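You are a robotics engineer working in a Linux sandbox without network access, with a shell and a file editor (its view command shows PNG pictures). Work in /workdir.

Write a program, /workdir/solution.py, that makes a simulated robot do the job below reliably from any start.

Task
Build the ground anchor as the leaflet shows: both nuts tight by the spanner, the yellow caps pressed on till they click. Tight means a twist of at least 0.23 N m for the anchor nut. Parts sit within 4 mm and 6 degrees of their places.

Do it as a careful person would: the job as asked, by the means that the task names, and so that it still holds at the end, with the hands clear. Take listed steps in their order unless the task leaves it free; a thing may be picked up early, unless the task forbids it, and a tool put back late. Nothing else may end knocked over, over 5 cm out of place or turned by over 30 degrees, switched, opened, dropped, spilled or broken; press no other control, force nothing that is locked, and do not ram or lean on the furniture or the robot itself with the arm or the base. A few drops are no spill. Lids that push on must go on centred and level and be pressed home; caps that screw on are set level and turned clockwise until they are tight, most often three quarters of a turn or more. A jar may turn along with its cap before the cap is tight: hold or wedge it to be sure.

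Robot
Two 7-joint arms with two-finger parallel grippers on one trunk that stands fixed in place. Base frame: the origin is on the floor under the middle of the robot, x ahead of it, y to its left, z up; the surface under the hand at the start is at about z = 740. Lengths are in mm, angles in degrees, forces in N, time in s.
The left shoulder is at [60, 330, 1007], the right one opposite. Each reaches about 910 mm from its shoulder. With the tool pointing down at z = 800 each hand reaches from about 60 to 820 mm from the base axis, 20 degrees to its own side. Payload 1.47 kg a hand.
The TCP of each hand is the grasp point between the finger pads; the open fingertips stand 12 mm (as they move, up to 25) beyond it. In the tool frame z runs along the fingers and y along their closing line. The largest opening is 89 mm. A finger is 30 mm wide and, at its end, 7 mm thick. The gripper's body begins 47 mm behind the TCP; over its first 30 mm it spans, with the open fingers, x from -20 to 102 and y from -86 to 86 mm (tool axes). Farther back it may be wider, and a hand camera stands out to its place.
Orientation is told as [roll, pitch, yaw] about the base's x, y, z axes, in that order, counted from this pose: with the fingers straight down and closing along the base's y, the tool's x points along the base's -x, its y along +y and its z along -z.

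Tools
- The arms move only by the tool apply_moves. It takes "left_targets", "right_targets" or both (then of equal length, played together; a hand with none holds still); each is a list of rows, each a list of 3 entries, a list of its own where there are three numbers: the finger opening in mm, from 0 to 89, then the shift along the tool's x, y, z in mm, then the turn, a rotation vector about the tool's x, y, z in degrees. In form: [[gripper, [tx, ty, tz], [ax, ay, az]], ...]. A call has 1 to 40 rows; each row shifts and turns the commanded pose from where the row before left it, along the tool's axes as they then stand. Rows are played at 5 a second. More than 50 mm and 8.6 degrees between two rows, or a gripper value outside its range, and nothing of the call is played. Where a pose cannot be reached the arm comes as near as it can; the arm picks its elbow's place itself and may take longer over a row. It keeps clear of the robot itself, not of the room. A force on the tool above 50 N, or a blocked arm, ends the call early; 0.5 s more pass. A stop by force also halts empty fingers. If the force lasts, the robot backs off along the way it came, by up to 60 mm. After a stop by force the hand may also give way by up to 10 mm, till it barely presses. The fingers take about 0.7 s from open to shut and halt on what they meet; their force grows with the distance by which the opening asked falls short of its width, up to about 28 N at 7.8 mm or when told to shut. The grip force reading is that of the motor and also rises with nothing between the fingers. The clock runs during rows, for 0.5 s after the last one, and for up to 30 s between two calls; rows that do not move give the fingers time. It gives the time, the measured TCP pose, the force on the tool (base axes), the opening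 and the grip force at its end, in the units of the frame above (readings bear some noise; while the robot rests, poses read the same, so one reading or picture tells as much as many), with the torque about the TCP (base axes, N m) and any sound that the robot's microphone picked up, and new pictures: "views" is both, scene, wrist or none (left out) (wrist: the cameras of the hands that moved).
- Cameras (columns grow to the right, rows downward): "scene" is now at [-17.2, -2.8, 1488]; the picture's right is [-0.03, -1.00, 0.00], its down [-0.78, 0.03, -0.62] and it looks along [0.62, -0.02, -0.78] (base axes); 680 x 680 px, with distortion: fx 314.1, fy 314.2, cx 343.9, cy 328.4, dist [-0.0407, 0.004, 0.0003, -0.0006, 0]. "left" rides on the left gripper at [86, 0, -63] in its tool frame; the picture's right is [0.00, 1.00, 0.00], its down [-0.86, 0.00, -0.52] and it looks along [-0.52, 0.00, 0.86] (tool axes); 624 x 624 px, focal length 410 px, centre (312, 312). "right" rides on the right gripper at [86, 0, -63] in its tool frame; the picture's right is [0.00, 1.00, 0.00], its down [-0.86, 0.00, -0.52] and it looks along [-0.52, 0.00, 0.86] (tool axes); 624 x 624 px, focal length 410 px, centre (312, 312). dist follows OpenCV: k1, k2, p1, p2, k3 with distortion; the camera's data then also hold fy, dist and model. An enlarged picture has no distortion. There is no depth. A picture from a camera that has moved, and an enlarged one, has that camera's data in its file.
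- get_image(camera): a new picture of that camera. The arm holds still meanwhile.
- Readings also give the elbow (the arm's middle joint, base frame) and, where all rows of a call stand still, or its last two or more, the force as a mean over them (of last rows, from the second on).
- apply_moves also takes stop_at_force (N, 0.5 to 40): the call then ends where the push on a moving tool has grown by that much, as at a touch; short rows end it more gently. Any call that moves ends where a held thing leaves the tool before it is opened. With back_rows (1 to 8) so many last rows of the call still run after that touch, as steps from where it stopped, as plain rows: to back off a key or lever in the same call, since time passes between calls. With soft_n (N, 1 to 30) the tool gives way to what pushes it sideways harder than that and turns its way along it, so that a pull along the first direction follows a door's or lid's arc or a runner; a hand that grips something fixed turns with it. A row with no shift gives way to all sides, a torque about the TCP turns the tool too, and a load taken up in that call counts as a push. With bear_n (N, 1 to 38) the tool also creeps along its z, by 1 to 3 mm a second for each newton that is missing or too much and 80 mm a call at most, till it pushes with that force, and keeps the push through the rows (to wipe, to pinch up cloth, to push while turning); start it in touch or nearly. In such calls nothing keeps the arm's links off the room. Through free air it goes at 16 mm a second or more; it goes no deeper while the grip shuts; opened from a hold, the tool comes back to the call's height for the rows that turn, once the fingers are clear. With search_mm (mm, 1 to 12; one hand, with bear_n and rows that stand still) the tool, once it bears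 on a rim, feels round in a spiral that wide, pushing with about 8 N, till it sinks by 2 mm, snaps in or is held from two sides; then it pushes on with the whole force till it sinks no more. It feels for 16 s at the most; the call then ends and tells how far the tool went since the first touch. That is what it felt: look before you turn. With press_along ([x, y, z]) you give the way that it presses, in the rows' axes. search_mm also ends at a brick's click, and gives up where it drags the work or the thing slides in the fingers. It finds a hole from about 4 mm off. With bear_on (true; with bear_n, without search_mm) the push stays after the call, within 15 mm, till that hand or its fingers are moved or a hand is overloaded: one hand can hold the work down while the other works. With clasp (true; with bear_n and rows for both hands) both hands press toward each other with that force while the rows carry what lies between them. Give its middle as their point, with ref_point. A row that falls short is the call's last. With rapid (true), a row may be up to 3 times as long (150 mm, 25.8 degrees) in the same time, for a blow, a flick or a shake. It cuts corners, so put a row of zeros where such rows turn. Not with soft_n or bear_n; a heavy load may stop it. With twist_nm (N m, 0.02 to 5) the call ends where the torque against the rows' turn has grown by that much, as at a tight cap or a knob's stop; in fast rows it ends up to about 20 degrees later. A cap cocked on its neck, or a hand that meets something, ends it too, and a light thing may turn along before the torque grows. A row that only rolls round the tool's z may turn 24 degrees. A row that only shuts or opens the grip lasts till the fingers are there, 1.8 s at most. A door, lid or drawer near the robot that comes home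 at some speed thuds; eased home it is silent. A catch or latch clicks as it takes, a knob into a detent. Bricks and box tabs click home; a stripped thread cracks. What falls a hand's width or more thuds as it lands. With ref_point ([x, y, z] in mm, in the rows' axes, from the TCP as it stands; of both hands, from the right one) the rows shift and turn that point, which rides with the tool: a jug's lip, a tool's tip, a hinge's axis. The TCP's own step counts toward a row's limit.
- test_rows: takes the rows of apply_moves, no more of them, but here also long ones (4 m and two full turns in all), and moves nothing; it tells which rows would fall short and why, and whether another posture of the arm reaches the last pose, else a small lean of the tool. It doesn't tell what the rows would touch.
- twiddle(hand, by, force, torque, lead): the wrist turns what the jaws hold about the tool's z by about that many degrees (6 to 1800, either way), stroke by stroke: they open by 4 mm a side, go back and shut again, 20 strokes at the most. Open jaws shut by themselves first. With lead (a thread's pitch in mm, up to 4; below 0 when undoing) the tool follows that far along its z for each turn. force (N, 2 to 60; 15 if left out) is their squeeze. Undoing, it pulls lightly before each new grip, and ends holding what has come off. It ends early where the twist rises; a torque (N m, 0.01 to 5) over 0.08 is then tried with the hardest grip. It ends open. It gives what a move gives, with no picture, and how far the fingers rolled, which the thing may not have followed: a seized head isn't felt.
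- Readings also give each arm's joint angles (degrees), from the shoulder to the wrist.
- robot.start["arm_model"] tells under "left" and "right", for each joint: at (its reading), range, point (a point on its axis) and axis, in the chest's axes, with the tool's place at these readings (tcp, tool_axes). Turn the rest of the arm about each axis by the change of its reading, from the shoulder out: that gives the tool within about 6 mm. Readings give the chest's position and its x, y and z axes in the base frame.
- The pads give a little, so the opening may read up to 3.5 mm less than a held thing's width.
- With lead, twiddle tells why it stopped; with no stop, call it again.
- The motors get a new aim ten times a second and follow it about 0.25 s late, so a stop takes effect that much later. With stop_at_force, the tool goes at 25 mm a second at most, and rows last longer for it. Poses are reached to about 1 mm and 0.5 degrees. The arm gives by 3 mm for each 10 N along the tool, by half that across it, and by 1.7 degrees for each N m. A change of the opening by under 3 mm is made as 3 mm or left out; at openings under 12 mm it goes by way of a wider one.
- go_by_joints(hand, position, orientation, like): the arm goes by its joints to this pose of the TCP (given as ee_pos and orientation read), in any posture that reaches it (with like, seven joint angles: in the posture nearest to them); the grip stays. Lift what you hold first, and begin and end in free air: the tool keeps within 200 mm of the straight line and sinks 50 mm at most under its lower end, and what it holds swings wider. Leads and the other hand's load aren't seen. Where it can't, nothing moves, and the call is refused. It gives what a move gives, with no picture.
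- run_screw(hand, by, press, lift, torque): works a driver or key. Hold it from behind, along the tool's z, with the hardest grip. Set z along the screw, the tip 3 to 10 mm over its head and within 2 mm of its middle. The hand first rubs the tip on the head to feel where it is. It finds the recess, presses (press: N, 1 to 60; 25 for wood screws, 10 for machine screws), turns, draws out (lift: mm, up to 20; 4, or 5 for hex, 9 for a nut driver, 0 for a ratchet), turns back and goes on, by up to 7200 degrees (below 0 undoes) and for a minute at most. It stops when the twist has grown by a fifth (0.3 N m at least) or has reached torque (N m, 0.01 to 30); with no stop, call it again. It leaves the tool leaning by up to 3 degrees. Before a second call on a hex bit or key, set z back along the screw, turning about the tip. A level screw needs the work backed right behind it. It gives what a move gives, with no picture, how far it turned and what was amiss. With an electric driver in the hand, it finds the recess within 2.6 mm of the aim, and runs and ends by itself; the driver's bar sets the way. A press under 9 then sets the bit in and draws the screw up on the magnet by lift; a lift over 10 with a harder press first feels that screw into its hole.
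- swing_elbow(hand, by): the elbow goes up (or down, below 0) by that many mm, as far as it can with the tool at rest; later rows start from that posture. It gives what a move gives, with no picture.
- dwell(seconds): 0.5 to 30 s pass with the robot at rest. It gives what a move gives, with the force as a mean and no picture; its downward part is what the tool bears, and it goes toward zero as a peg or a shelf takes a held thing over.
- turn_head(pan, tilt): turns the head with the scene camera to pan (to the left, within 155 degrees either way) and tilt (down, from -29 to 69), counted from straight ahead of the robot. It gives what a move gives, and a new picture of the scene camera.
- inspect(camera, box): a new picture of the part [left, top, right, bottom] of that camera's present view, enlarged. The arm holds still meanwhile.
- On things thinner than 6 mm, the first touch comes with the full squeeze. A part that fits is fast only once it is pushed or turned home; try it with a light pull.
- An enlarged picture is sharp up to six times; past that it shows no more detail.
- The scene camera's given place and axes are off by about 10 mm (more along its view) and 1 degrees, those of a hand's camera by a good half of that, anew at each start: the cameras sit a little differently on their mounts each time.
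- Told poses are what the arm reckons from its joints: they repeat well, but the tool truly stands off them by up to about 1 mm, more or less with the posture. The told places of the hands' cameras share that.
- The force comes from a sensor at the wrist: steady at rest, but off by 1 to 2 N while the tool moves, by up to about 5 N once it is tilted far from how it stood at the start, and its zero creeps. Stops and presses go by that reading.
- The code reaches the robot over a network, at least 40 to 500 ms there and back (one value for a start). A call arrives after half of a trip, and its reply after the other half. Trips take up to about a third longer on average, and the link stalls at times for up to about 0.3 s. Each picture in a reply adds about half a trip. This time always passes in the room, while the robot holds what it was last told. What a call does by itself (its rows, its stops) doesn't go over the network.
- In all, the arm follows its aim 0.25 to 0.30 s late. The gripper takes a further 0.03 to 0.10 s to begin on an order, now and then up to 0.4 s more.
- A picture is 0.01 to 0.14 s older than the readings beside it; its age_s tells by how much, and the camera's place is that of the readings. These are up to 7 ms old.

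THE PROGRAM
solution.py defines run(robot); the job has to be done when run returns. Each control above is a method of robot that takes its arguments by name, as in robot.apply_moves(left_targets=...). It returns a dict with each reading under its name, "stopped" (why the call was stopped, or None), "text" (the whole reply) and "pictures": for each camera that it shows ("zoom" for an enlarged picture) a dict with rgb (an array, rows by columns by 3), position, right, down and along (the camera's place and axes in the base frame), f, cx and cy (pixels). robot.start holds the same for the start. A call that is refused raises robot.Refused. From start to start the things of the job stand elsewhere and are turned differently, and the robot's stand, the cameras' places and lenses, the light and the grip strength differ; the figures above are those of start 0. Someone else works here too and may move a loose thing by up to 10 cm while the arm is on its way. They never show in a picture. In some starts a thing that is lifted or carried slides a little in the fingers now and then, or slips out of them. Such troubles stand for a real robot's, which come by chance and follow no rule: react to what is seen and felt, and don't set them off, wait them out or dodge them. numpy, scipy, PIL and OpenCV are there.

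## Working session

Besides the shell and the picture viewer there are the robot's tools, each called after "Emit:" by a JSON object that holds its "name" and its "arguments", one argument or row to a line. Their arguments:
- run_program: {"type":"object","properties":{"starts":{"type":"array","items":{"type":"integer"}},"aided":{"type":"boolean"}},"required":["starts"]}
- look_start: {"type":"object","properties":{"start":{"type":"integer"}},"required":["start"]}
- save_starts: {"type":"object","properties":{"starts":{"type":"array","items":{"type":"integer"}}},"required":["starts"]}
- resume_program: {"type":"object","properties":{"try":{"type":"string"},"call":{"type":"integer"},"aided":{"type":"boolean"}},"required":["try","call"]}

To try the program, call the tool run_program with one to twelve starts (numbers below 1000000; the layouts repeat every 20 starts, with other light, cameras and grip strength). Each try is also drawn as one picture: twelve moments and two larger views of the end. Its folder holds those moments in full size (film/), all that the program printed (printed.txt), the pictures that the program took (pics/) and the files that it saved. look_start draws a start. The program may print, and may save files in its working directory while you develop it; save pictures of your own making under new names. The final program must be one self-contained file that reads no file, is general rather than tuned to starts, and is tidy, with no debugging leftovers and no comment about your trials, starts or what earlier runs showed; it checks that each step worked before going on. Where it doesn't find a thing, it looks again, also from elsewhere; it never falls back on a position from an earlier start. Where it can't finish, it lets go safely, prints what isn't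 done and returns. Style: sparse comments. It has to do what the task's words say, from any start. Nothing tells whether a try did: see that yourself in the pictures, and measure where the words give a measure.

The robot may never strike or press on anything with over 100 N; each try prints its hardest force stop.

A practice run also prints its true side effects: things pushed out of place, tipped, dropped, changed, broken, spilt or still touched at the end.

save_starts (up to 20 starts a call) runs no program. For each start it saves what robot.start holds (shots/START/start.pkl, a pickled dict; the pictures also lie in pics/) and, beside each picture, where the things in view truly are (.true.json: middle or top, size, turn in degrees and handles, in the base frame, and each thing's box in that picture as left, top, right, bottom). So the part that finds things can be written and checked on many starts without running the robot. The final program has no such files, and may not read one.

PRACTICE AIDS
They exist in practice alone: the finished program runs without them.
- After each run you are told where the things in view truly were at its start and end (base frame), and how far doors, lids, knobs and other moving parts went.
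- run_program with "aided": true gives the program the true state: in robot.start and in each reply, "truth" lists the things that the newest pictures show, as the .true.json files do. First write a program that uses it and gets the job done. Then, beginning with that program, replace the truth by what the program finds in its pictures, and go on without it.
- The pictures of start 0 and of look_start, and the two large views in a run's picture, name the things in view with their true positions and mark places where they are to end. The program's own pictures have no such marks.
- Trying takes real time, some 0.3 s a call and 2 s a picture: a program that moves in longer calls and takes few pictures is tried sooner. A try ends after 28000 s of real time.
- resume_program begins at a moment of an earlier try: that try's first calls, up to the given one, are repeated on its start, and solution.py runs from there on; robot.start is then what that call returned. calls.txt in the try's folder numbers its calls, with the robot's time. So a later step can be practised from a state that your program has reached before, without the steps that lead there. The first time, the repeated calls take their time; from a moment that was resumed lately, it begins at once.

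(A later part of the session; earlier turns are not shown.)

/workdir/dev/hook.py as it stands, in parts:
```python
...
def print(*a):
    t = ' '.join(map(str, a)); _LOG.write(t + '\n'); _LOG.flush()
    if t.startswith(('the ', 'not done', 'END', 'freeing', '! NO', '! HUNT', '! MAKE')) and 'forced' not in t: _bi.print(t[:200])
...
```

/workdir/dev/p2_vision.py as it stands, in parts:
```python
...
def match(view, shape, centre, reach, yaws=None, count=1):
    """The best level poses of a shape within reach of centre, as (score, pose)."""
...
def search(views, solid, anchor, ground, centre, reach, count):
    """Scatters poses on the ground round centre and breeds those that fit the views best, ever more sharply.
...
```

Emit:
{"name": "run_program", "arguments": {
  "starts": [80,81,82,83,84,85,86,87,88,89,90,91]
}}

```text
start 80: the program ran to its end; ended at 1001 s after 361 calls; force stops 0; side effects: none; picture: runs/035_start80/film.png
truly, at the start (base frame, mm): anchor ring middle [471.0, 238.0, 763.0], turned 157.0 degrees; ring clamp middle [335.0, 220.0, 758.0], turned -158.0 degrees; thick washer middle [480.0, -95.0, 760.0], turned -90.0 degrees; thick washer middle [480.0, -165.0, 760.0], turned -90.0 degrees; anchor nut middle [410.0, -95.0, 761.0], turned -90.0 degrees; nut cap middle [327.0, -89.0, 759.0], turned -117.0 degrees; anchor nut middle [410.0, -165.0, 761.0], turned -90.0 degrees; nut cap middle [348.0, -148.0, 759.0], turned -13.0 degrees; anchor slab middle [412.0, 70.0, 789.0], turned -90.0 degrees; ground anchor board middle [390.0, 70.0, 752.0], turned -90.0 degrees; anchor leaflet middle [677.0, 176.0, 873.0], turned -85.0 degrees; fitting spanner middle [280.0, 39.0, 764.0], turned -90.0 degrees
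truly, at the end (base frame, mm): anchor ring middle [394.0, 71.0, 799.0], turned -90.0 degrees; ring clamp middle [436.0, 71.0, 805.0], turned -90.0 degrees; thick washer middle [446.0, 93.0, 813.0], turned -162.0 degrees; thick washer middle [445.0, 49.0, 813.0], turned -167.0 degrees; anchor nut middle [445.0, 93.0, 819.0], turned -168.0 degrees; nut cap middle [445.0, 93.0, 824.0], turned -72.0 degrees; anchor nut middle [445.0, 49.0, 819.0], turned -164.0 degrees; nut cap middle [445.0, 49.0, 824.0], turned 46.0 degrees
the right nut tightened: the spanner slipped out of the fingers
END left 0 t 1001.2 real 1086 cpu 49

start 81: the program ran to its end; ended at 809 s after 312 calls; force stops 0; side effects: none; picture: runs/035_start81/film.png
truly, at the start (base frame, mm): anchor ring middle [507.0, 201.0, 761.0], turned 170.0 degrees; ring clamp middle [376.0, 186.0, 758.0], turned 55.0 degrees; thick washer middle [530.0, -145.0, 760.0], turned -90.0 degrees; thick washer middle [530.0, -215.0, 760.0], turned -90.0 degrees; anchor nut middle [460.0, -145.0, 761.0], turned -90.0 degrees; nut cap middle [415.0, -142.0, 759.0], turned 130.0 degrees; anchor nut middle [460.0, -215.0, 761.0], turned -90.0 degrees; nut cap middle [389.0, -194.0, 759.0], turned -78.0 degrees; anchor slab middle [462.0, 20.0, 789.0], turned -90.0 degrees; fitting spanner middle [330.0, -11.0, 764.0], turned -90.0 degrees; ground anchor board middle [440.0, 20.0, 752.0], turned -90.0 degrees; anchor leaflet middle [746.0, 18.0, 873.0], turned -83.0 degrees
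truly, at the end (base frame, mm): anchor ring middle [444.0, 21.0, 799.0], turned -90.0 degrees; ring clamp middle [486.0, 21.0, 805.0], turned -91.0 degrees; thick washer middle [496.0, 42.0, 813.0], turned -166.0 degrees; thick washer middle [495.0, -1.0, 813.0], turned -159.0 degrees; anchor nut middle [496.0, -1.0, 819.0], turned -106.0 degrees; nut cap middle [496.0, 43.0, 824.0], turned -170.0 degrees; nut cap middle [496.0, -1.0, 824.0], turned -17.0 degrees
the clamp put on: the clamp slipped out of the fingers
END left 0 t 808.5 real 945 cpu 22

start 82: the program ran to its end; ended at 1191 s after 466 calls; force stops 0; side effects: none; picture: runs/035_start82/film.png
truly, at the start (base frame, mm): anchor ring middle [457.0, 196.0, 763.0], turned -162.0 degrees; ring clamp middle [355.0, 230.0, 758.0], turned -90.0 degrees; thick washer middle [480.0, -145.0, 760.0], turned -90.0 degrees; thick washer middle [480.0, -215.0, 760.0], turned -90.0 degrees; anchor nut middle [410.0, -145.0, 761.0], turned -90.0 degrees; nut cap middle [340.0, -145.0, 759.0], turned -90.0 degrees; anchor nut middle [410.0, -215.0, 761.0], turned -90.0 degrees; nut cap middle [340.0, -215.0, 759.0], turned -90.0 degrees; anchor slab middle [412.0, 20.0, 789.0], turned -90.0 degrees; ground anchor board middle [390.0, 20.0, 752.0], turned -90.0 degrees; fitting spanner middle [280.0, -11.0, 764.0], turned -90.0 degrees; anchor leaflet middle [712.0, 26.0, 873.0], turned -98.0 degrees
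truly, at the end (base frame, mm): anchor ring middle [394.0, 21.0, 799.0], turned -90.0 degrees; ring clamp middle [436.0, 21.0, 805.0], turned -90.0 degrees; thick washer middle [446.0, 43.0, 813.0], turned -160.0 degrees; thick washer middle [445.0, 0.0, 813.0], turned -178.0 degrees; anchor nut middle [446.0, -1.0, 819.0], turned -107.0 degrees; nut cap middle [446.0, 43.0, 824.0], turned -30.0 degrees; anchor nut middle [446.0, 43.0, 819.0], turned -166.0 degrees; nut cap middle [446.0, -1.0, 824.0], turned -93.0 degrees
the clamp put on: the clamp is not seen in the fingers
the right cap pressed on: the cap slipped out of the fingers
the right cap pressed on: the cap slipped out of the fingers
END left 0 t 1190.4 real 1206 cpu 68

start 83: the program ran to its end; ended at 987 s after 372 calls; force stops 0; side effects: none; picture: runs/035_start83/film.png
truly, at the start (base frame, mm): anchor ring middle [462.0, 196.0, 763.0], turned 131.0 degrees; ring clamp middle [325.0, 150.0, 758.0], turned -16.0 degrees; thick washer middle [480.0, -195.0, 760.0], turned -90.0 degrees; thick washer middle [480.0, -265.0, 760.0], turned -90.0 degrees; anchor nut middle [410.0, -195.0, 761.0], turned -90.0 degrees; nut cap middle [369.0, -199.0, 759.0], turned -105.0 degrees; anchor nut middle [410.0, -265.0, 761.0], turned -90.0 degrees; nut cap middle [340.0, -265.0, 759.0], turned -90.0 degrees; anchor slab middle [413.0, -30.0, 789.0], turned -90.0 degrees; ground anchor board middle [390.0, -30.0, 752.0], turned -90.0 degrees; fitting spanner middle [280.0, -61.0, 764.0], turned -90.0 degrees; anchor leaflet middle [705.0, 62.0, 873.0], turned -82.0 degrees
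truly, at the end (base frame, mm): anchor ring middle [394.0, -29.0, 799.0], turned -90.0 degrees; ring clamp middle [436.0, -29.0, 805.0], turned -90.0 degrees; thick washer middle [446.0, -7.0, 813.0], turned -162.0 degrees; thick washer middle [446.0, -51.0, 813.0], turned -164.0 degrees; anchor nut middle [446.0, -7.0, 819.0], turned -103.0 degrees; nut cap middle [446.0, -51.0, 824.0], turned -45.0 degrees; anchor nut middle [446.0, -51.0, 819.0], turned -44.0 degrees; nut cap middle [446.0, -7.0, 824.0], turned -15.0 degrees
the ring laid in its groove: the ring slipped out of the fingers
the right nut run down: the nut slipped out of the fingers
END left 0 t 987.2 real 1063 cpu 46

start 84: the program ran to its end; ended at 784 s after 305 calls; force stops 0; side effects: none; picture: runs/035_start84/film.png
truly, at the start (base frame, mm): anchor ring middle [464.0, 280.0, 765.0], turned -90.0 degrees; ring clamp middle [366.0, 264.0, 758.0], turned 131.0 degrees; thick washer middle [480.0, -95.0, 760.0], turned -90.0 degrees; thick washer middle [480.0, -165.0, 760.0], turned -90.0 degrees; anchor nut middle [410.0, -95.0, 761.0], turned -90.0 degrees; nut cap middle [355.0, -65.0, 759.0], turned -151.0 degrees; anchor nut middle [410.0, -165.0, 761.0], turned -90.0 degrees; nut cap middle [366.0, -166.0, 759.0], turned 46.0 degrees; anchor slab middle [412.0, 70.0, 789.0], turned -90.0 degrees; ground anchor board middle [390.0, 70.0, 752.0], turned -90.0 degrees; anchor leaflet middle [696.0, 137.0, 873.0], turned -100.0 degrees; fitting spanner middle [280.0, 39.0, 764.0], turned -90.0 degrees
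truly, at the end (base frame, mm): anchor ring middle [394.0, 70.0, 799.0], turned -90.0 degrees; ring clamp middle [436.0, 71.0, 805.0], turned -90.0 degrees; thick washer middle [445.0, 93.0, 813.0], turned -167.0 degrees; thick washer middle [445.0, 48.0, 813.0], turned -166.0 degrees; anchor nut middle [446.0, 49.0, 819.0], turned -163.0 degrees; nut cap middle [445.0, 93.0, 824.0], turned -106.0 degrees; nut cap middle [446.0, 49.0, 824.0], turned 105.0 degrees
END left 0 t 784.4 real 933 cpu 22

start 85: the program ran to its end; ended at 817 s after 311 calls; force stops 0; side effects: none; picture: runs/035_start85/film.png
truly, at the start (base frame, mm): anchor ring middle [514.0, 230.0, 765.0], turned -90.0 degrees; ring clamp middle [405.0, 230.0, 758.0], turned -90.0 degrees; thick washer middle [530.0, -145.0, 760.0], turned -90.0 degrees; thick washer middle [530.0, -215.0, 760.0], turned -90.0 degrees; anchor nut middle [460.0, -145.0, 761.0], turned -90.0 degrees; nut cap middle [373.0, -171.0, 759.0], turned 171.0 degrees; anchor nut middle [460.0, -215.0, 761.0], turned -90.0 degrees; nut cap middle [390.0, -215.0, 759.0], turned -90.0 degrees; anchor slab middle [462.0, 20.0, 789.0], turned -90.0 degrees; fitting spanner middle [330.0, -11.0, 764.0], turned -90.0 degrees; ground anchor board middle [440.0, 20.0, 752.0], turned -90.0 degrees
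truly, at the end (base frame, mm): anchor ring middle [444.0, 19.0, 799.0], turned -91.0 degrees; ring clamp middle [486.0, 20.0, 805.0], turned -90.0 degrees; thick washer middle [496.0, 43.0, 813.0], turned -166.0 degrees; thick washer middle [496.0, -1.0, 813.0], turned -166.0 degrees; anchor nut middle [496.0, -1.0, 819.0], turned -107.0 degrees; nut cap middle [496.0, -1.0, 824.0], turned -130.0 degrees; anchor nut middle [496.0, 43.0, 819.0], turned -162.0 degrees; nut cap middle [496.0, 43.0, 824.0], turned -30.0 degrees
END left 0 t 817.0 real 946 cpu 22

start 86: the program ran to its end; ended at 904 s after 317 calls; force stops 0; side effects: none; picture: runs/035_start86/film.png
truly, at the start (base frame, mm): anchor ring middle [488.0, 260.0, 761.0], turned 94.0 degrees; ring clamp middle [357.0, 203.0, 758.0], turned 144.0 degrees; thick washer middle [480.0, -145.0, 760.0], turned -90.0 degrees; thick washer middle [480.0, -215.0, 760.0], turned -90.0 degrees; anchor nut middle [410.0, -145.0, 761.0], turned -90.0 degrees; nut cap middle [340.0, -145.0, 759.0], turned -90.0 degrees; anchor nut middle [410.0, -215.0, 761.0], turned -90.0 degrees; nut cap middle [328.0, -193.0, 759.0], turned 12.0 degrees; anchor slab middle [412.0, 20.0, 789.0], turned -90.0 degrees; anchor leaflet middle [673.0, 89.0, 873.0], turned -91.0 degrees; ground anchor board middle [390.0, 20.0, 752.0], turned -90.0 degrees; fitting spanner middle [280.0, -11.0, 764.0], turned -90.0 degrees
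truly, at the end (base frame, mm): anchor ring middle [395.0, 20.0, 799.0], turned -90.0 degrees; ring clamp middle [436.0, 22.0, 805.0], turned -90.0 degrees; thick washer middle [445.0, 43.0, 813.0], turned -163.0 degrees; thick washer middle [446.0, -1.0, 813.0], turned -164.0 degrees; anchor nut middle [446.0, 43.0, 819.0], turned -101.0 degrees; nut cap middle [446.0, 43.0, 824.0], turned -31.0 degrees; anchor nut middle [446.0, -1.0, 819.0], turned -164.0 degrees; nut cap middle [446.0, -1.0, 824.0], turned 72.0 degrees
END left 0 t 903.5 real 1012 cpu 23

start 87: the program ran to its end; ended at 881 s after 312 calls; force stops 0; side effects: none; picture: runs/035_start87/film.png
truly, at the start (base frame, mm): anchor ring middle [475.0, 178.0, 761.0], turned -175.0 degrees; ring clamp middle [364.0, 256.0, 758.0], turned -84.0 degrees; thick washer middle [480.0, -145.0, 760.0], turned -90.0 degrees; thick washer middle [480.0, -215.0, 760.0], turned -90.0 degrees; anchor nut middle [410.0, -145.0, 761.0], turned -90.0 degrees; nut cap middle [351.0, -163.0, 759.0], turned -55.0 degrees; anchor nut middle [410.0, -215.0, 761.0], turned -90.0 degrees; nut cap middle [340.0, -215.0, 759.0], turned -90.0 degrees; anchor slab middle [412.0, 20.0, 789.0], turned -90.0 degrees; ground anchor board middle [390.0, 20.0, 752.0], turned -90.0 degrees; fitting spanner middle [280.0, -11.0, 764.0], turned -90.0 degrees; anchor leaflet middle [714.0, 42.0, 873.0], turned -88.0 degrees
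truly, at the end (base frame, mm): anchor ring middle [394.0, 22.0, 799.0], turned -90.0 degrees; ring clamp middle [436.0, 21.0, 805.0], turned -90.0 degrees; thick washer middle [446.0, 43.0, 813.0], turned -162.0 degrees; thick washer middle [445.0, -1.0, 813.0], turned -164.0 degrees; anchor nut middle [445.0, -1.0, 819.0], turned -104.0 degrees; nut cap middle [445.0, -1.0, 824.0], turned 5.0 degrees; anchor nut middle [445.0, 43.0, 819.0], turned -42.0 degrees; nut cap middle [445.0, 43.0, 824.0], turned -30.0 degrees
END left 0 t 881.0 real 1003 cpu 23

start 88: the program ran to its end; ended at 789 s after 302 calls; force stops 0; side effects: none; picture: runs/035_start88/film.png
truly, at the start (base frame, mm): anchor ring middle [484.0, 230.0, 765.0], turned 51.0 degrees; ring clamp middle [346.0, 175.0, 758.0], turned -146.0 degrees; thick washer middle [480.0, -145.0, 760.0], turned -90.0 degrees; thick washer middle [480.0, -215.0, 760.0], turned -90.0 degrees; anchor nut middle [410.0, -145.0, 761.0], turned -90.0 degrees; nut cap middle [341.0, -124.0, 759.0], turned 113.0 degrees; anchor nut middle [410.0, -215.0, 761.0], turned -90.0 degrees; nut cap middle [340.0, -215.0, 759.0], turned -90.0 degrees; anchor slab middle [413.0, 20.0, 789.0], turned -90.0 degrees; ground anchor board middle [390.0, 20.0, 752.0], turned -90.0 degrees; fitting spanner middle [280.0, -11.0, 764.0], turned -90.0 degrees; anchor leaflet middle [696.0, -36.0, 873.0], turned -90.0 degrees
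truly, at the end (base frame, mm): anchor ring middle [395.0, 21.0, 799.0], turned -90.0 degrees; ring clamp middle [436.0, 20.0, 805.0], turned -90.0 degrees; thick washer middle [445.0, 43.0, 813.0], turned -159.0 degrees; thick washer middle [445.0, -2.0, 813.0], turned -165.0 degrees; anchor nut middle [445.0, -2.0, 819.0], turned -106.0 degrees; nut cap middle [445.0, 42.0, 824.0], turned 174.0 degrees; anchor nut middle [445.0, 42.0, 819.0], turned -163.0 degrees; nut cap middle [445.0, -2.0, 824.0], turned -30.0 degrees
END left 0 t 788.4 real 918 cpu 22

start 89: the program ran to its end; ended at 875 s after 311 calls; force stops 0; side effects: none; picture: runs/035_start89/film.png
truly, at the start (base frame, mm): anchor ring middle [488.0, 208.0, 763.0], turned -114.0 degrees; ring clamp middle [320.0, 207.0, 758.0], turned -174.0 degrees; thick washer middle [480.0, -145.0, 760.0], turned -90.0 degrees; thick washer middle [480.0, -215.0, 760.0], turned -90.0 degrees; anchor nut middle [410.0, -145.0, 761.0], turned -90.0 degrees; nut cap middle [354.0, -132.0, 759.0], turned -143.0 degrees; anchor nut middle [410.0, -215.0, 761.0], turned -90.0 degrees; nut cap middle [356.0, -203.0, 759.0], turned -155.0 degrees; anchor slab middle [412.0, 20.0, 789.0], turned -90.0 degrees; ground anchor board middle [390.0, 20.0, 752.0], turned -90.0 degrees; fitting spanner middle [280.0, -11.0, 764.0], turned -90.0 degrees; anchor leaflet middle [715.0, -1.0, 873.0], turned -95.0 degrees
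truly, at the end (base frame, mm): anchor ring middle [395.0, 20.0, 799.0], turned -90.0 degrees; ring clamp middle [436.0, 22.0, 805.0], turned -90.0 degrees; thick washer middle [446.0, 44.0, 813.0], turned -171.0 degrees; thick washer middle [445.0, 0.0, 813.0], turned -165.0 degrees; anchor nut middle [446.0, 43.0, 819.0], turned -105.0 degrees; nut cap middle [446.0, 43.0, 824.0], turned -84.0 degrees; anchor nut middle [446.0, -1.0, 819.0], turned -169.0 degrees; nut cap middle [446.0, -1.0, 824.0], turned -95.0 degrees
END left 0 t 874.5 real 985 cpu 22

start 90: the program ran to its end; ended at 884 s after 306 calls; force stops 0; side effects: none; picture: runs/035_start90/film.png
truly, at the start (base frame, mm): anchor ring middle [453.0, 196.0, 763.0], turned -83.0 degrees; ring clamp middle [353.0, 156.0, 758.0], turned 178.0 degrees; thick washer middle [480.0, -145.0, 760.0], turned -90.0 degrees; thick washer middle [480.0, -215.0, 760.0], turned -90.0 degrees; anchor nut middle [410.0, -145.0, 761.0], turned -90.0 degrees; nut cap middle [331.0, -167.0, 759.0], turned 32.0 degrees; anchor nut middle [410.0, -215.0, 761.0], turned -90.0 degrees; nut cap middle [340.0, -215.0, 759.0], turned -90.0 degrees; anchor slab middle [412.0, 20.0, 789.0], turned -90.0 degrees; ground anchor board middle [390.0, 20.0, 752.0], turned -90.0 degrees; fitting spanner middle [280.0, -11.0, 764.0], turned -90.0 degrees; anchor leaflet middle [706.0, 72.0, 873.0], turned -89.0 degrees
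truly, at the end (base frame, mm): anchor ring middle [394.0, 21.0, 799.0], turned -90.0 degrees; ring clamp middle [436.0, 21.0, 805.0], turned -90.0 degrees; thick washer middle [446.0, 43.0, 813.0], turned -167.0 degrees; thick washer middle [446.0, -1.0, 813.0], turned -167.0 degrees; anchor nut middle [446.0, -1.0, 819.0], turned -107.0 degrees; nut cap middle [446.0, 43.0, 824.0], turned 91.0 degrees; anchor nut middle [446.0, 43.0, 819.0], turned -44.0 degrees; nut cap middle [446.0, -1.0, 824.0], turned -30.0 degrees
END left 0 t 884.2 real 1007 cpu 22

start 91: the program ran to its end; ended at 933 s after 338 calls; force stops 0; side effects: none; picture: runs/035_start91/film.png
truly, at the start (base frame, mm): anchor ring middle [567.0, 261.0, 761.0], turned 166.0 degrees; ring clamp middle [434.0, 264.0, 758.0], turned 20.0 degrees; thick washer middle [580.0, -95.0, 760.0], turned -90.0 degrees; thick washer middle [580.0, -165.0, 760.0], turned -90.0 degrees; anchor nut middle [510.0, -95.0, 761.0], turned -90.0 degrees; nut cap middle [451.0, -110.0, 759.0], turned -54.0 degrees; anchor nut middle [510.0, -165.0, 761.0], turned -90.0 degrees; nut cap middle [440.0, -165.0, 759.0], turned -90.0 degrees; anchor slab middle [512.0, 70.0, 789.0], turned -90.0 degrees; fitting spanner middle [380.0, 39.0, 764.0], turned -90.0 degrees; ground anchor board middle [490.0, 70.0, 752.0], turned -90.0 degrees; anchor leaflet middle [802.0, 20.0, 873.0], turned -89.0 degrees
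truly, at the end (base frame, mm): anchor ring middle [494.0, 71.0, 799.0], turned -90.0 degrees; ring clamp middle [536.0, 71.0, 805.0], turned -90.0 degrees; thick washer middle [545.0, 93.0, 813.0], turned -166.0 degrees; thick washer middle [545.0, 49.0, 813.0], turned -164.0 degrees; anchor nut middle [546.0, 49.0, 819.0], turned -108.0 degrees; nut cap middle [546.0, 49.0, 824.0], turned 1.0 degrees; anchor nut middle [546.0, 93.0, 819.0], turned -163.0 degrees; nut cap middle [546.0, 93.0, 824.0], turned -30.0 degrees
the right cap pressed on: the cap slipped out of the fingers
END left 0 t 933.1 real 1046 cpu 27
```

```bash
cd /workdir; ls runs/035_start80 | grep -v '^[vo][0-9]' | head -40; for d in runs/035_*; do echo $d $(grep -c 'heard' $d/log.txt) ; grep -o 'heard.*' $d/log.txt | sort | uniq -c; done
```

```text
calls.txt
film
film.png
log.txt
m78.state
pics
printed.txt
s0_0.state
s10_0.state
s1_0.state
s2_0.state
s3_0.state
s4_0.state
s5_0.state
s6_0.state
s7_0.state
s7_1.state
s8_0.state
s9_0.state
solution.py
runs/035_start80 2
      2 heard: snap
runs/035_start81 2
      2 heard: snap
runs/035_start82 4
      2 heard: snap
      1 heard: thud stopped in row 5 (right hand): the held thing left the tool
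      1 heard: thud stopped in row 7 (right hand): the held thing left the tool
runs/035_start83 3
      2 heard: snap
      1 heard: thud stopped in row 6 (right hand): the held thing left the tool
runs/035_start84 2
      2 heard: snap
runs/035_start85 2
      2 heard: snap
runs/035_start86 2
      2 heard: snap
runs/035_start87 2
      2 heard: snap
runs/035_start88 2
      2 heard: snap
runs/035_start89 2
      2 heard: snap
runs/035_start90 2
      2 heard: snap
runs/035_start91 2
      2 heard: snap
```

View /workdir/runs/035_start82/film.png

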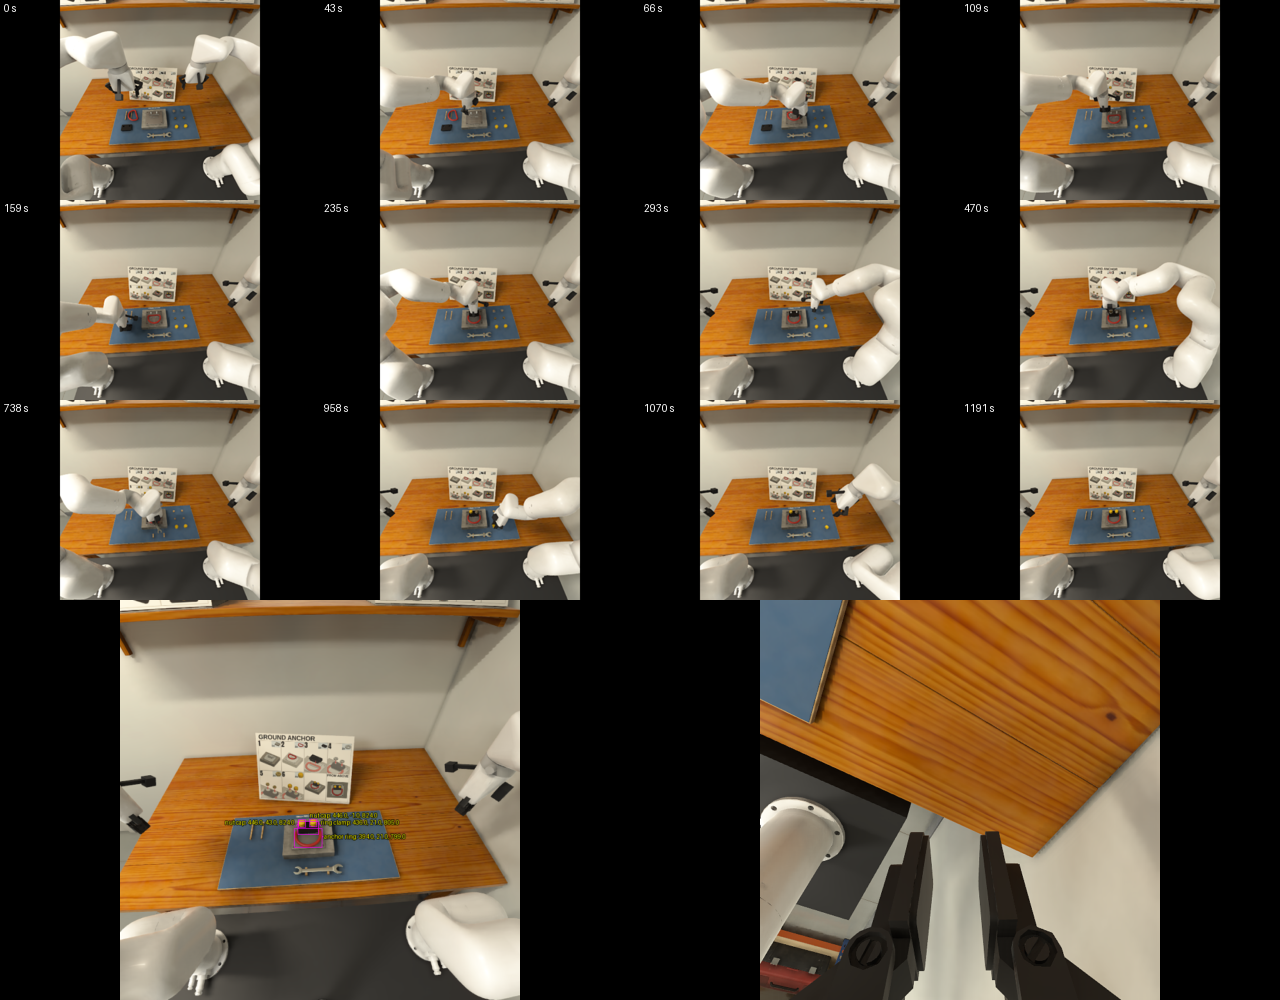

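```bash
cd /workdir; for s in 80 81 82 83 91; do echo == $s; grep -n -B7 -E 'slipped out|not seen in' runs/035_start$s/log.txt | cut -c1-215; done
```

```text
== 80
215-  #211 t683.4 l apply p[352.0 24.1 857.6] o[-0.4 0.3 -160.0] F[0.3 -0.1 -1.4] T[0.04 0.04 0.0] w14.5/26.4 E[72 264 1297] J[-49 -7 95 136 10 44 59]
216-    v67 spanner [421.06 47.48 838.86 | 0.1 -0.5 y20.1] sup 0.77 col True tool [-72.81 1.82 -19.03 | 0.4 0.3 y-179.9]
217-  SLID 2.75 [-72.81 1.82 -19.03 | 0.4 0.3 y-179.9]
218-  #213 t685.0 l apply p[350.4 22.7 855.1] o[-0.5 -0.2 -160.0] F[0.3 -0.3 -1.1] T[0.07 0.04 0.0] w14.5/26.5 E[71 260 1296] J[-51 -8 98 136 11 45 58]
219-  #214 t686.5 l apply p[351.5 22.9 843.4] o[-0.4 -0.2 -159.4] F[0.3 -0.5 -1.1] T[0.08 0.04 -0.01] w14.5/25.7 E[66 245 1292] J[-57 -11 103 136 16 43 55]
220-    v68 spanner [420.15 46.89 823.95 | -0.0 -0.4 y20.7] sup 0.79 col True tool [-72.78 1.81 -19.13 | 0.6 0.6 y-179.9]
221-  #216 t688.7 l apply p[354.2 22.1 844.9] o[-0.5 -0.8 -159.5] F[0.1 -0.3 -0.2] T[0.06 0.0 0.0] w4.0/0.0 E[66 241 1291] J[-59 -12 105 135 17 44 54] stopped in row 4 (left hand): the held thing left the tool
222:the right nut tightened: the spanner slipped out of the fingers
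== 81
41-    v18 studs [494.99 20.52 826.44 | 0.0 0.0 y0.0] sup 0.84 col True tool [-59.11 -9.40 -46.53 | 0.0 0.2 y-89.6]
42-  SIGHT studs [0.26 0.05 0.25 | 0.0 0.0 y-0.0]
43-    v19 clamp [495.32 79.95 856.67 | 0.2 -0.2 y0.0] sup 0.86 col True tool [0.44 -9.40 -16.54 | -0.1 0.1 y-89.6]
44-  #53 t113.3 l apply p[485.8 19.2 860.8] o[0.0 -0.1 89.6] F[0.0 -0.2 -2.8] T[0.04 0.01 0.01] w46.4/27.5 E[191 272 1268] J[16 19 22 112 -9 50 -48]
45-    v20 clamp [495.20 19.60 844.25 | 0.2 -0.1 y-0.0] sup 0.80 col True tool [0.42 -9.42 -16.53 | -0.2 -0.0 y-89.6]
46-  GOAL [485.61 20.16 829.00 | -0.0 0.2 y89.7]
47-  #55 t117.5 l apply p[483.2 17.8 850.9] o[0.8 0.0 89.7] F[0.3 0.1 -0.2] T[-0.01 0.04 0.01] w36.4/0.2 E[196 270 1265] J[16 20 22 112 -9 50 -48] stopped in row 16 (left hand): the held thing left the tool
48:the clamp put on: the clamp slipped out of the fingers
== 82
37-  #47 t100.0 l apply p[355.3 230.5 781.2] o[0.0 -0.1 90.1] F[0.1 0.2 0.2] T[-0.02 0.01 0.0] w54.7/0.1 E[75 317 1304] J[7 -7 12 161 3 25 -74]
38-  #48 t102.3 l apply p[355.4 230.5 781.5] o[-0.1 -0.1 90.1] F[-0.9 0.2 2.0] T[-0.1 0.15 -0.04] w46.4/27.0 E[75 317 1304] J[7 -7 12 161 3 26 -74]
39-  #49 t103.4 l apply p[355.1 230.0 795.1] o[-0.1 0.0 90.1] F[0.1 0.0 -3.0] T[0.0 0.02 -0.01] w46.4/27.6 E[59 319 1304] J[7 -10 12 161 4 29 -74]
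40-  #50 t106.3 l apply p[436.4 79.6 872.3] o[0.0 -0.1 90.1] F[-0.2 -0.1 -2.7] T[0.02 -0.01 0.0] w46.4/27.8 E[124 296 1296] J[13 4 21 129 -2 47 -55]
41-    v18 studs [445.38 20.16 825.97 | 0.0 0.0 y0.1] sup 0.95 col True tool [-59.43 -8.83 -46.37 | 0.0 -0.0 y-90.1]
42-  SIGHT studs [0.22 -0.17 -0.06 | 0.0 0.0 y-0.0]
43-    v19 clamp [445.92 75.44 854.24 | 0.0 0.9 y2.2] sup 0.41 col True tool [-4.17 -9.50 -18.07 | 0.9 -0.0 y-88.0]
44:the clamp put on: the clamp is not seen in the fingers
--
356-  #340 t885.1 r apply p[340.8 -214.6 810.5] o[0.1 -0.4 -164.8] F[-0.4 0.0 -1.0] T[0.02 -0.05 0.01] w36.0/0.1 E[19 -287 1299] J[-13 -18 39 161 19 35 -7]
357-    v102 cap [339.99 -214.61 766.36 | -0.1 -0.2 y-0.0] sup 0.94 col True tool [0.46 -0.35 -44.14 | -0.0 0.6 y164.7]
358-  #342 t886.5 r apply p[339.9 -214.0 796.4] o[0.3 0.1 -164.8] F[-0.4 0.1 -0.4] T[-0.02 -0.04 0.01] w36.0/0.2 E[34 -289 1301] J[-14 -15 40 162 18 30 -6]
359-  #343 t888.3 r apply p[340.1 -214.7 782.4] o[0.3 0.1 -165.3] F[-0.1 -0.4 -0.9] T[0.06 -0.02 0.01] w36.0/0.1 E[53 -292 1302] J[-16 -11 42 162 16 26 -3]
360-  #344 t890.8 r apply p[340.1 -214.7 782.6] o[0.3 0.1 -165.2] F[-0.3 -0.3 -0.7] T[0.05 -0.04 0.01] w25.2/27.3 E[53 -292 1302] J[-16 -11 42 162 16 26 -3]
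361-  #345 t891.9 r apply p[339.8 -214.7 797.1] o[0.3 0.1 -165.2] F[-0.5 -0.3 -0.6] T[0.05 -0.08 0.01] w25.2/26.9 E[33 -289 1301] J[-14 -15 40 162 18 31 -5]
362-  #346 t893.9 r apply p[376.7 -145.8 882.0] o[0.3 -0.1 -138.7] F[0.2 -0.3 -0.6] T[0.06 0.0 0.01] w15.5/0.1 E[23 -292 1300] J[-8 -16 38 145 13 48 -21] heard: thud stopped in row 7 (right hand): the held thing lef
363:the right cap pressed on: the cap slipped out of the fingers
--
384-  #365 t942.5 r apply p[377.4 -178.4 1023.7] o[0.1 22.1 -90.2] F[0.2 0.2 -0.5] T[0.03 0.04 0.02] w88.9/0.2 E[-35 -372 1286] J[21 -31 -7 139 20 66 -82]
385-  #367 t949.1 r apply p[343.5 -149.7 845.8] o[0.3 -15.6 106.5] F[0.3 -0.3 -0.8] T[0.09 0.07 0.01] w36.0/0.0 E[22 -302 1301] J[-4 -17 29 155 35 44 72]
386-  #368 t953.2 r apply p[337.5 -132.2 781.0] o[0.3 -15.6 106.6] F[-0.2 -0.4 -0.7] T[0.08 -0.01 -0.02] w36.0/0.0 E[94 -302 1301] J[-1 -2 33 156 38 27 70]
387-  #369 t956.7 r apply p[337.8 -132.3 781.3] o[0.3 -15.6 106.5] F[0.0 -0.3 -0.5] T[0.07 0.03 0.0] w25.2/28.0 E[94 -302 1301] J[-1 -2 33 156 38 27 70]
388-  #370 t958.5 r apply p[337.3 -132.2 801.2] o[0.3 -15.6 106.6] F[-0.3 -0.1 -0.7] T[0.05 -0.04 0.01] w25.2/28.0 E[69 -302 1303] J[-1 -7 32 156 38 32 72]
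389-  #371 t961.6 r apply p[337.7 -133.0 891.5] o[0.3 -15.6 106.5] F[0.0 -0.2 -0.8] T[0.07 0.02 -0.01] w25.2/27.2 E[-16 -298 1293] J[-4 -24 31 151 35 53 76]
390-  #372 t963.1 r apply p[337.4 -144.5 895.0] o[-5.8 -12.7 132.7] F[-0.3 -0.7 -0.8] T[0.13 -0.02 -0.02] w0.0/19.7 E[-20 -306 1293] J[-1 -25 26 152 31 54 52] heard: thud stopped in row 5 (right hand): the held thin
391:the right cap pressed on: the cap slipped out of the fingers
== 83
11-    v12 ring [439.06 175.26 761.70 | -5.1 -5.8 y-138.9] sup 0.96 col True tool [-16.85 -54.51 -46.40 | -1.6 -1.1 y-147.9]
12-    v12 ring [438.50 175.42 762.59 | -5.2 -5.0 y-139.0] sup 0.92 col True tool [-17.32 -54.34 -45.47 | -1.6 -0.2 y-147.9]
13-  #28 t56.1 l apply p[444.0 235.4 792.9] o[-5.9 -4.3 8.7] F[-0.1 -0.1 -0.6] T[-0.01 -0.02 0.0] w28.0/0.1 E[124 313 1297] J[23 3 -9 150 11 22 -168]
14-  #29 t57.8 l apply p[444.1 235.5 778.9] o[-5.9 -4.3 8.7] F[-0.2 0.0 -0.4] T[-0.01 -0.02 0.0] w28.0/0.0 E[136 307 1294] J[22 5 -8 150 14 20 -170]
15-  #30 t60.7 l apply p[443.2 235.1 779.1] o[-6.0 -4.2 8.9] F[-0.3 -0.1 0.0] T[0.0 -0.07 0.03] w15.6/17.4 E[135 307 1294] J[22 5 -8 150 14 20 -170]
16-  #31 t61.8 l apply p[443.4 235.4 792.9] o[-5.8 -4.1 8.8] F[0.1 0.0 -2.7] T[0.08 0.04 -0.02] w15.6/17.3 E[123 313 1297] J[22 3 -9 150 11 22 -168]
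17-  #32 t66.4 l apply p[391.0 -25.7 881.2] o[-0.3 1.1 127.7] F[0.0 -0.1 -0.5] T[0.0 0.01 0.0] w3.6/0.0 E[132 268 1289] J[32 9 16 122 -3 49 -3] stopped in row 20 (left hand): the held thing left the tool
18:the ring laid in its groove: the ring slipped out of the fingers
--
187-  #192 t538.0 r apply p[409.2 -265.5 809.5] o[-0.2 -0.1 -119.3] F[-0.2 0.3 0.2] T[-0.05 -0.04 0.02] w26.8/0.0 E[89 -324 1303] J[8 -4 2 152 0 33 -51]
188-    v67 nut [410.11 -264.60 765.03 | -0.1 -0.1 y0.0] sup 1.00 col True tool [-1.29 0.52 -44.47 | 0.3 0.0 y119.3]
189-  #194 t539.4 r apply p[410.0 -265.2 797.9] o[0.1 -0.4 -119.8] F[-0.2 -0.1 -0.4] T[0.02 -0.04 0.02] w26.8/0.1 E[100 -322 1302] J[8 -2 3 152 -1 30 -49]
190-  #195 t541.1 r apply p[410.1 -265.0 784.0] o[0.1 -0.4 -119.8] F[-0.2 0.2 -0.6] T[-0.04 -0.04 0.02] w26.8/0.1 E[114 -320 1300] J[8 0 3 152 -1 28 -49]
191-  #196 t544.0 r apply p[409.9 -264.8 783.5] o[0.3 0.0 -119.7] F[-0.1 0.4 -0.4] T[-0.07 -0.02 0.01] w16.8/24.8 E[113 -320 1300] J[8 0 3 153 0 27 -49]
192-  #197 t545.1 r apply p[410.6 -264.7 797.8] o[0.3 0.0 -119.7] F[-0.4 0.2 -0.7] T[-0.04 -0.06 0.01] w16.8/25.0 E[100 -322 1302] J[8 -2 3 152 0 30 -50]
193-  #198 t546.8 r apply p[417.3 -190.4 881.1] o[0.5 -0.1 -141.0] F[-0.4 0.7 -0.4] T[-0.1 -0.07 0.01] w7.2/0.0 E[60 -320 1304] J[10 -10 11 142 2 47 -19] heard: thud stopped in row 6 (right hand): the held thing lef
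194:the right nut run down: the nut slipped out of the fingers
== 91
294-  #278 t815.0 r apply p[452.1 -109.3 814.3] o[-0.1 -0.3 -150.1] F[-0.6 -0.3 -0.4] T[0.02 -0.1 0.02] w35.6/0.2 E[149 -274 1286] J[35 10 -6 132 2 38 -2]
295-    v80 cap [451.53 -109.57 765.94 | -0.1 0.0 y-0.0] sup 0.96 col True tool [0.44 0.11 -48.37 | 0.2 0.2 y150.1]
296-  #280 t816.6 r apply p[451.5 -109.2 795.6] o[-0.1 -0.3 -150.1] F[-0.7 0.0 -0.3] T[-0.03 -0.1 0.03] w35.6/0.1 E[158 -267 1281] J[35 13 -6 132 2 35 -2]
297-  #281 t818.4 r apply p[451.0 -109.3 782.3] o[-0.1 -0.3 -150.1] F[-0.5 -0.2 -0.1] T[0.01 -0.08 0.03] w35.6/0.0 E[166 -263 1277] J[35 15 -5 133 3 33 -2]
298-  #282 t821.2 r apply p[451.1 -109.3 782.6] o[-0.1 -0.2 -150.1] F[-0.6 -0.2 -0.1] T[0.0 -0.08 0.02] w25.7/27.3 E[165 -263 1277] J[35 15 -5 133 3 33 -2]
299-  #283 t822.4 r apply p[451.2 -109.4 796.6] o[0.0 -0.2 -150.1] F[-0.8 0.1 -0.3] T[-0.04 -0.13 0.01] w25.7/27.2 E[158 -268 1281] J[35 13 -5 133 2 35 -2]
300-  #284 t824.0 r apply p[462.7 -91.1 881.3] o[0.1 -0.2 -142.1] F[-0.7 0.1 0.0] T[-0.04 -0.12 0.02] w15.1/0.1 E[130 -286 1293] J[35 6 -4 125 0 50 -8] stopped in row 5 (right hand): the held thing left the tool
301:the right cap pressed on: the cap slipped out of the fingers
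```

```bash
cd /workdir; cat > /tmp/gf.py <<'E'
import re,sys,glob,collections
for run in sys.argv[1:]:
    res=collections.defaultdict(list)
    for d in sorted(glob.glob(f'runs/{run}_*')):
        last=None; prev=None
        try: L=open(d+'/log.txt').read().split('\n')
        except: continue
        for l in L:
            m=re.match(r'\s+v\d+ (\w+) ',l)
            if m: last=m.group(1)
            m=re.search(r' w([\d.]+)/([\d.]+) ',l)
            if m:
                w,f=float(m.group(1)),float(m.group(2))
                if prev is not None and prev<3 and f>5 and 'apply' in l and w>3: res[last].append(f'{w}/{f}')
                prev=f
    print(run)
    for k,v in res.items(): print(' ',k,' '.join(v[:26]))
E
python3 /tmp/gf.py 033 035
```

```text
033
  None 25.3/27.6 25.3/27.9 26.0/27.5 26.0/28.0 25.6/28.4 26.0/28.3 25.6/27.7 25.3/27.9 25.6/27.6 26.0/27.7 26.0/27.8 26.0/28.3 26.0/27.8 25.3/27.7 25.3/28.2 25.3/27.4 25.3/27.9 25.3/28.3 26.0/27.5 26.0/27.5 25.3/27.6 25.7/27.6 25.2/27.8 26.0/27.5 26.0/28.0 26.4/28.0
035
  ring 15.2/28.4 15.6/16.4 15.5/16.7 15.6/17.4 14.8/19.4 14.8/25.2 14.7/25.1 14.9/25.0 15.7/16.9 14.8/20.7 14.8/19.9 15.6/27.9 15.0/27.9 14.9/24.6
  clamp 46.5/27.9 46.4/27.5 46.4/27.0 46.4/27.2 46.4/28.0 46.4/27.3 46.4/27.2 46.7/27.4 46.4/27.4 46.4/27.6 46.4/27.7 46.4/27.3 75.9/27.7 46.4/27.3
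  washer 24.8/27.1 24.8/27.8 24.8/27.2 24.8/27.1 24.8/25.8 25.9/27.5 24.8/27.7 24.8/27.0 24.8/26.8 25.2/26.5 24.8/26.9 24.8/26.1 24.8/27.3 24.8/27.6 24.8/26.8 24.8/26.0 24.9/22.0 24.9/22.0 24.8/26.2 24.8/27.1 24.8/27.6 24.8/26.2 24.8/26.7 24.8/27.2
  nut 16.8/24.5 16.8/24.8 16.8/18.9 16.8/25.3 16.9/28.3 16.9/19.3 16.8/25.1 16.8/24.8 16.8/25.3 16.8/24.2 16.8/24.1 16.7/18.8 16.7/27.7 16.8/23.9 16.8/28.0 16.8/27.8 16.8/27.8 16.8/19.5 16.8/28.2 16.8/19.2 16.8/19.3 16.8/19.1 16.8/19.7 16.7/27.5 16.7/27.5
  spanner 14.5/27.3 14.5/25.8 14.5/27.7 14.5/28.3 14.4/28.0 14.4/27.6 14.5/27.6 14.3/25.6 14.4/27.8 14.4/22.1 14.5/28.0 14.4/28.3 14.3/25.3 14.3/20.7
  cap 25.2/27.3 25.2/27.4 25.7/23.8 25.2/27.2 25.9/27.2 25.2/27.3 25.2/28.0 25.6/27.0 25.2/26.8 25.9/27.0 25.2/27.9 25.2/27.1 25.2/27.7 25.2/27.0 25.9/27.2 25.7/27.2 25.9/26.4 25.3/27.2 26.0/27.2 26.0/26.7 25.5/27.1 26.1/27.2 25.6/27.1 26.0/26.3 25.9/27.2 25.9/27.3
```

```bash
cd /workdir; python3 /tmp/gf.py 034 032 031 030
```

```text
034
  ring 15.7/28.0 15.5/27.3 14.8/28.0 14.8/28.0 15.6/27.9 14.7/27.9 15.6/27.7 14.8/27.7 14.8/28.0 14.8/27.9 15.2/28.3 15.0/28.1 15.7/28.3 15.1/27.8 14.8/27.9 14.8/27.7 14.8/27.9 14.8/28.3 14.8/28.2 14.8/28.0
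  clamp 46.9/25.9 46.9/27.9 46.5/26.5 46.9/25.9 46.8/25.4 46.5/26.0 46.4/26.3 76.0/27.8 46.4/26.2 46.8/26.5 46.4/26.0 46.8/25.7 46.8/26.4 46.7/26.4 46.7/28.0 46.4/26.7 46.4/25.9 76.0/27.6 46.8/27.6 46.4/27.3 46.8/26.1 46.9/26.9 46.9/27.8 46.9/27.2 46.5/26.0 76.0/26.8
  washer 24.8/27.1 25.5/28.1 25.5/24.6 25.5/24.8 25.2/23.7 25.6/24.3 25.6/22.9 24.9/27.3 25.2/23.5 25.5/23.9 24.8/23.7 25.6/27.7 23.9/22.1 25.6/22.7 24.8/27.3 24.8/23.3 25.6/28.1 24.1/27.3 24.7/22.8 24.7/23.6 24.7/22.7 24.8/23.8 24.8/22.3 24.8/22.4 25.2/23.3 24.8/22.5
  nut 16.8/23.9 16.8/24.9 19.2/28.3 16.8/24.2 16.9/23.9 16.9/24.5 16.9/23.8 16.8/23.6 17.1/27.9 16.8/23.7 16.8/23.9 16.7/24.2 16.7/23.8 17.3/27.9 16.7/24.2 16.8/24.2 16.8/23.9 16.8/24.2 16.7/25.0 16.7/23.6 17.1/27.5 16.7/24.8 16.8/23.4 16.8/24.6 16.8/23.7 16.8/24.4
  spanner 14.3/27.2 14.4/27.0 14.0/27.5 14.4/27.5 14.4/27.1 14.4/27.5 14.4/26.0 14.4/27.7 14.4/27.8 14.4/26.7 14.4/27.9 14.4/26.5 14.4/27.4 14.4/27.7 14.4/27.9 14.3/27.2 14.3/28.5 14.4/27.9 14.4/28.2 14.4/27.6 14.4/27.9 14.4/27.8 14.4/27.3 14.4/28.0 14.4/27.9 14.4/27.1
  cap 25.2/22.4 25.5/25.2 25.5/24.7 25.2/23.0 25.9/27.8 25.6/27.6 25.2/23.0 25.9/28.1 25.9/23.7 26.1/25.7 26.1/24.6 25.2/22.4 25.2/25.0 25.2/25.5 25.6/24.0 25.6/25.5 25.2/24.2 26.0/25.6 25.5/23.8 25.1/24.5 25.8/27.8 25.5/27.5 25.1/22.6 26.0/25.3 25.2/24.3 25.6/24.8
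032
031
  ring 15.6/27.7 15.6/27.9 14.8/27.5 14.8/27.9 15.5/28.0 14.8/27.4 15.6/27.7 14.8/28.2 15.1/27.8 14.4/28.1 15.6/27.9 15.5/27.6 15.2/28.3 15.5/28.0 15.3/27.5 15.0/27.4 15.0/27.7 14.3/27.6 13.6/28.1 15.0/28.2 15.0/27.4 14.8/28.1
  clamp 46.4/25.9 46.8/25.7 46.5/26.0 46.5/26.1 46.9/26.1 46.5/26.2 46.5/26.2 46.8/26.0 46.8/26.9 46.8/26.1 46.8/26.0 46.7/27.3 46.7/28.0 46.7/27.0 46.7/27.3 46.7/26.1 76.0/27.6 46.7/26.4 46.7/26.1 46.8/27.0 46.8/27.5 46.4/26.4 46.8/25.7 46.8/26.4 46.3/26.5 46.9/26.6
  washer 24.9/27.7 24.9/22.8 23.9/28.2 26.0/24.2 24.8/27.1 24.8/23.1 24.8/27.3 24.8/22.9 24.1/27.3 3.3/25.2 24.4/27.7 25.7/24.1 24.8/27.8 25.7/27.9 24.0/27.7 26.0/25.6 24.8/22.4 24.8/23.3 24.8/23.3 24.8/23.0 24.7/27.8 25.1/23.0 25.2/22.2 24.8/22.8 24.8/22.3 24.8/22.0
  nut 16.7/24.0 16.7/24.1 16.7/23.4 16.8/23.8 16.8/23.7 18.8/28.0 16.8/25.2 16.8/25.2 16.8/27.6 16.8/23.7 16.8/24.2 16.8/24.3 16.8/23.9 16.8/24.2 16.8/24.0 16.8/24.4 16.8/24.1 16.8/23.9 16.8/24.3 19.5/27.7 16.8/24.2 16.7/23.4 16.7/24.1 19.8/28.0 16.7/24.0 16.9/23.6
  spanner 14.4/27.5 14.4/28.1 14.4/28.0 14.4/27.9 14.4/27.6 14.4/27.8 14.5/27.1 14.5/27.8 14.5/27.0 14.5/28.0 14.5/28.1 14.5/27.0 14.5/27.0 14.5/26.6 13.6/28.0 14.5/28.5 14.4/26.9 14.4/28.1 14.4/27.3 14.4/27.4 4.6/26.0 14.4/27.7 14.4/27.2 14.4/28.5 14.4/27.1 14.4/27.4
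  cap 25.3/23.0 25.3/27.5 25.6/27.1 26.0/27.9 25.3/27.9 25.3/28.1 25.6/27.2 26.0/28.0 25.6/24.3 25.6/24.5 26.0/28.3 26.0/28.3 25.6/28.0 25.3/27.8 25.6/23.8 26.0/26.5 25.2/23.4 25.6/23.6 25.2/27.4 25.9/28.1 25.6/24.6 25.9/25.6 25.1/24.4 26.1/27.8 25.7/23.4 25.7/28.3
030
  None 14.4/27.7 14.1/27.5
  spanner 14.4/27.0
  cap 26.0/24.7 26.0/26.4
```

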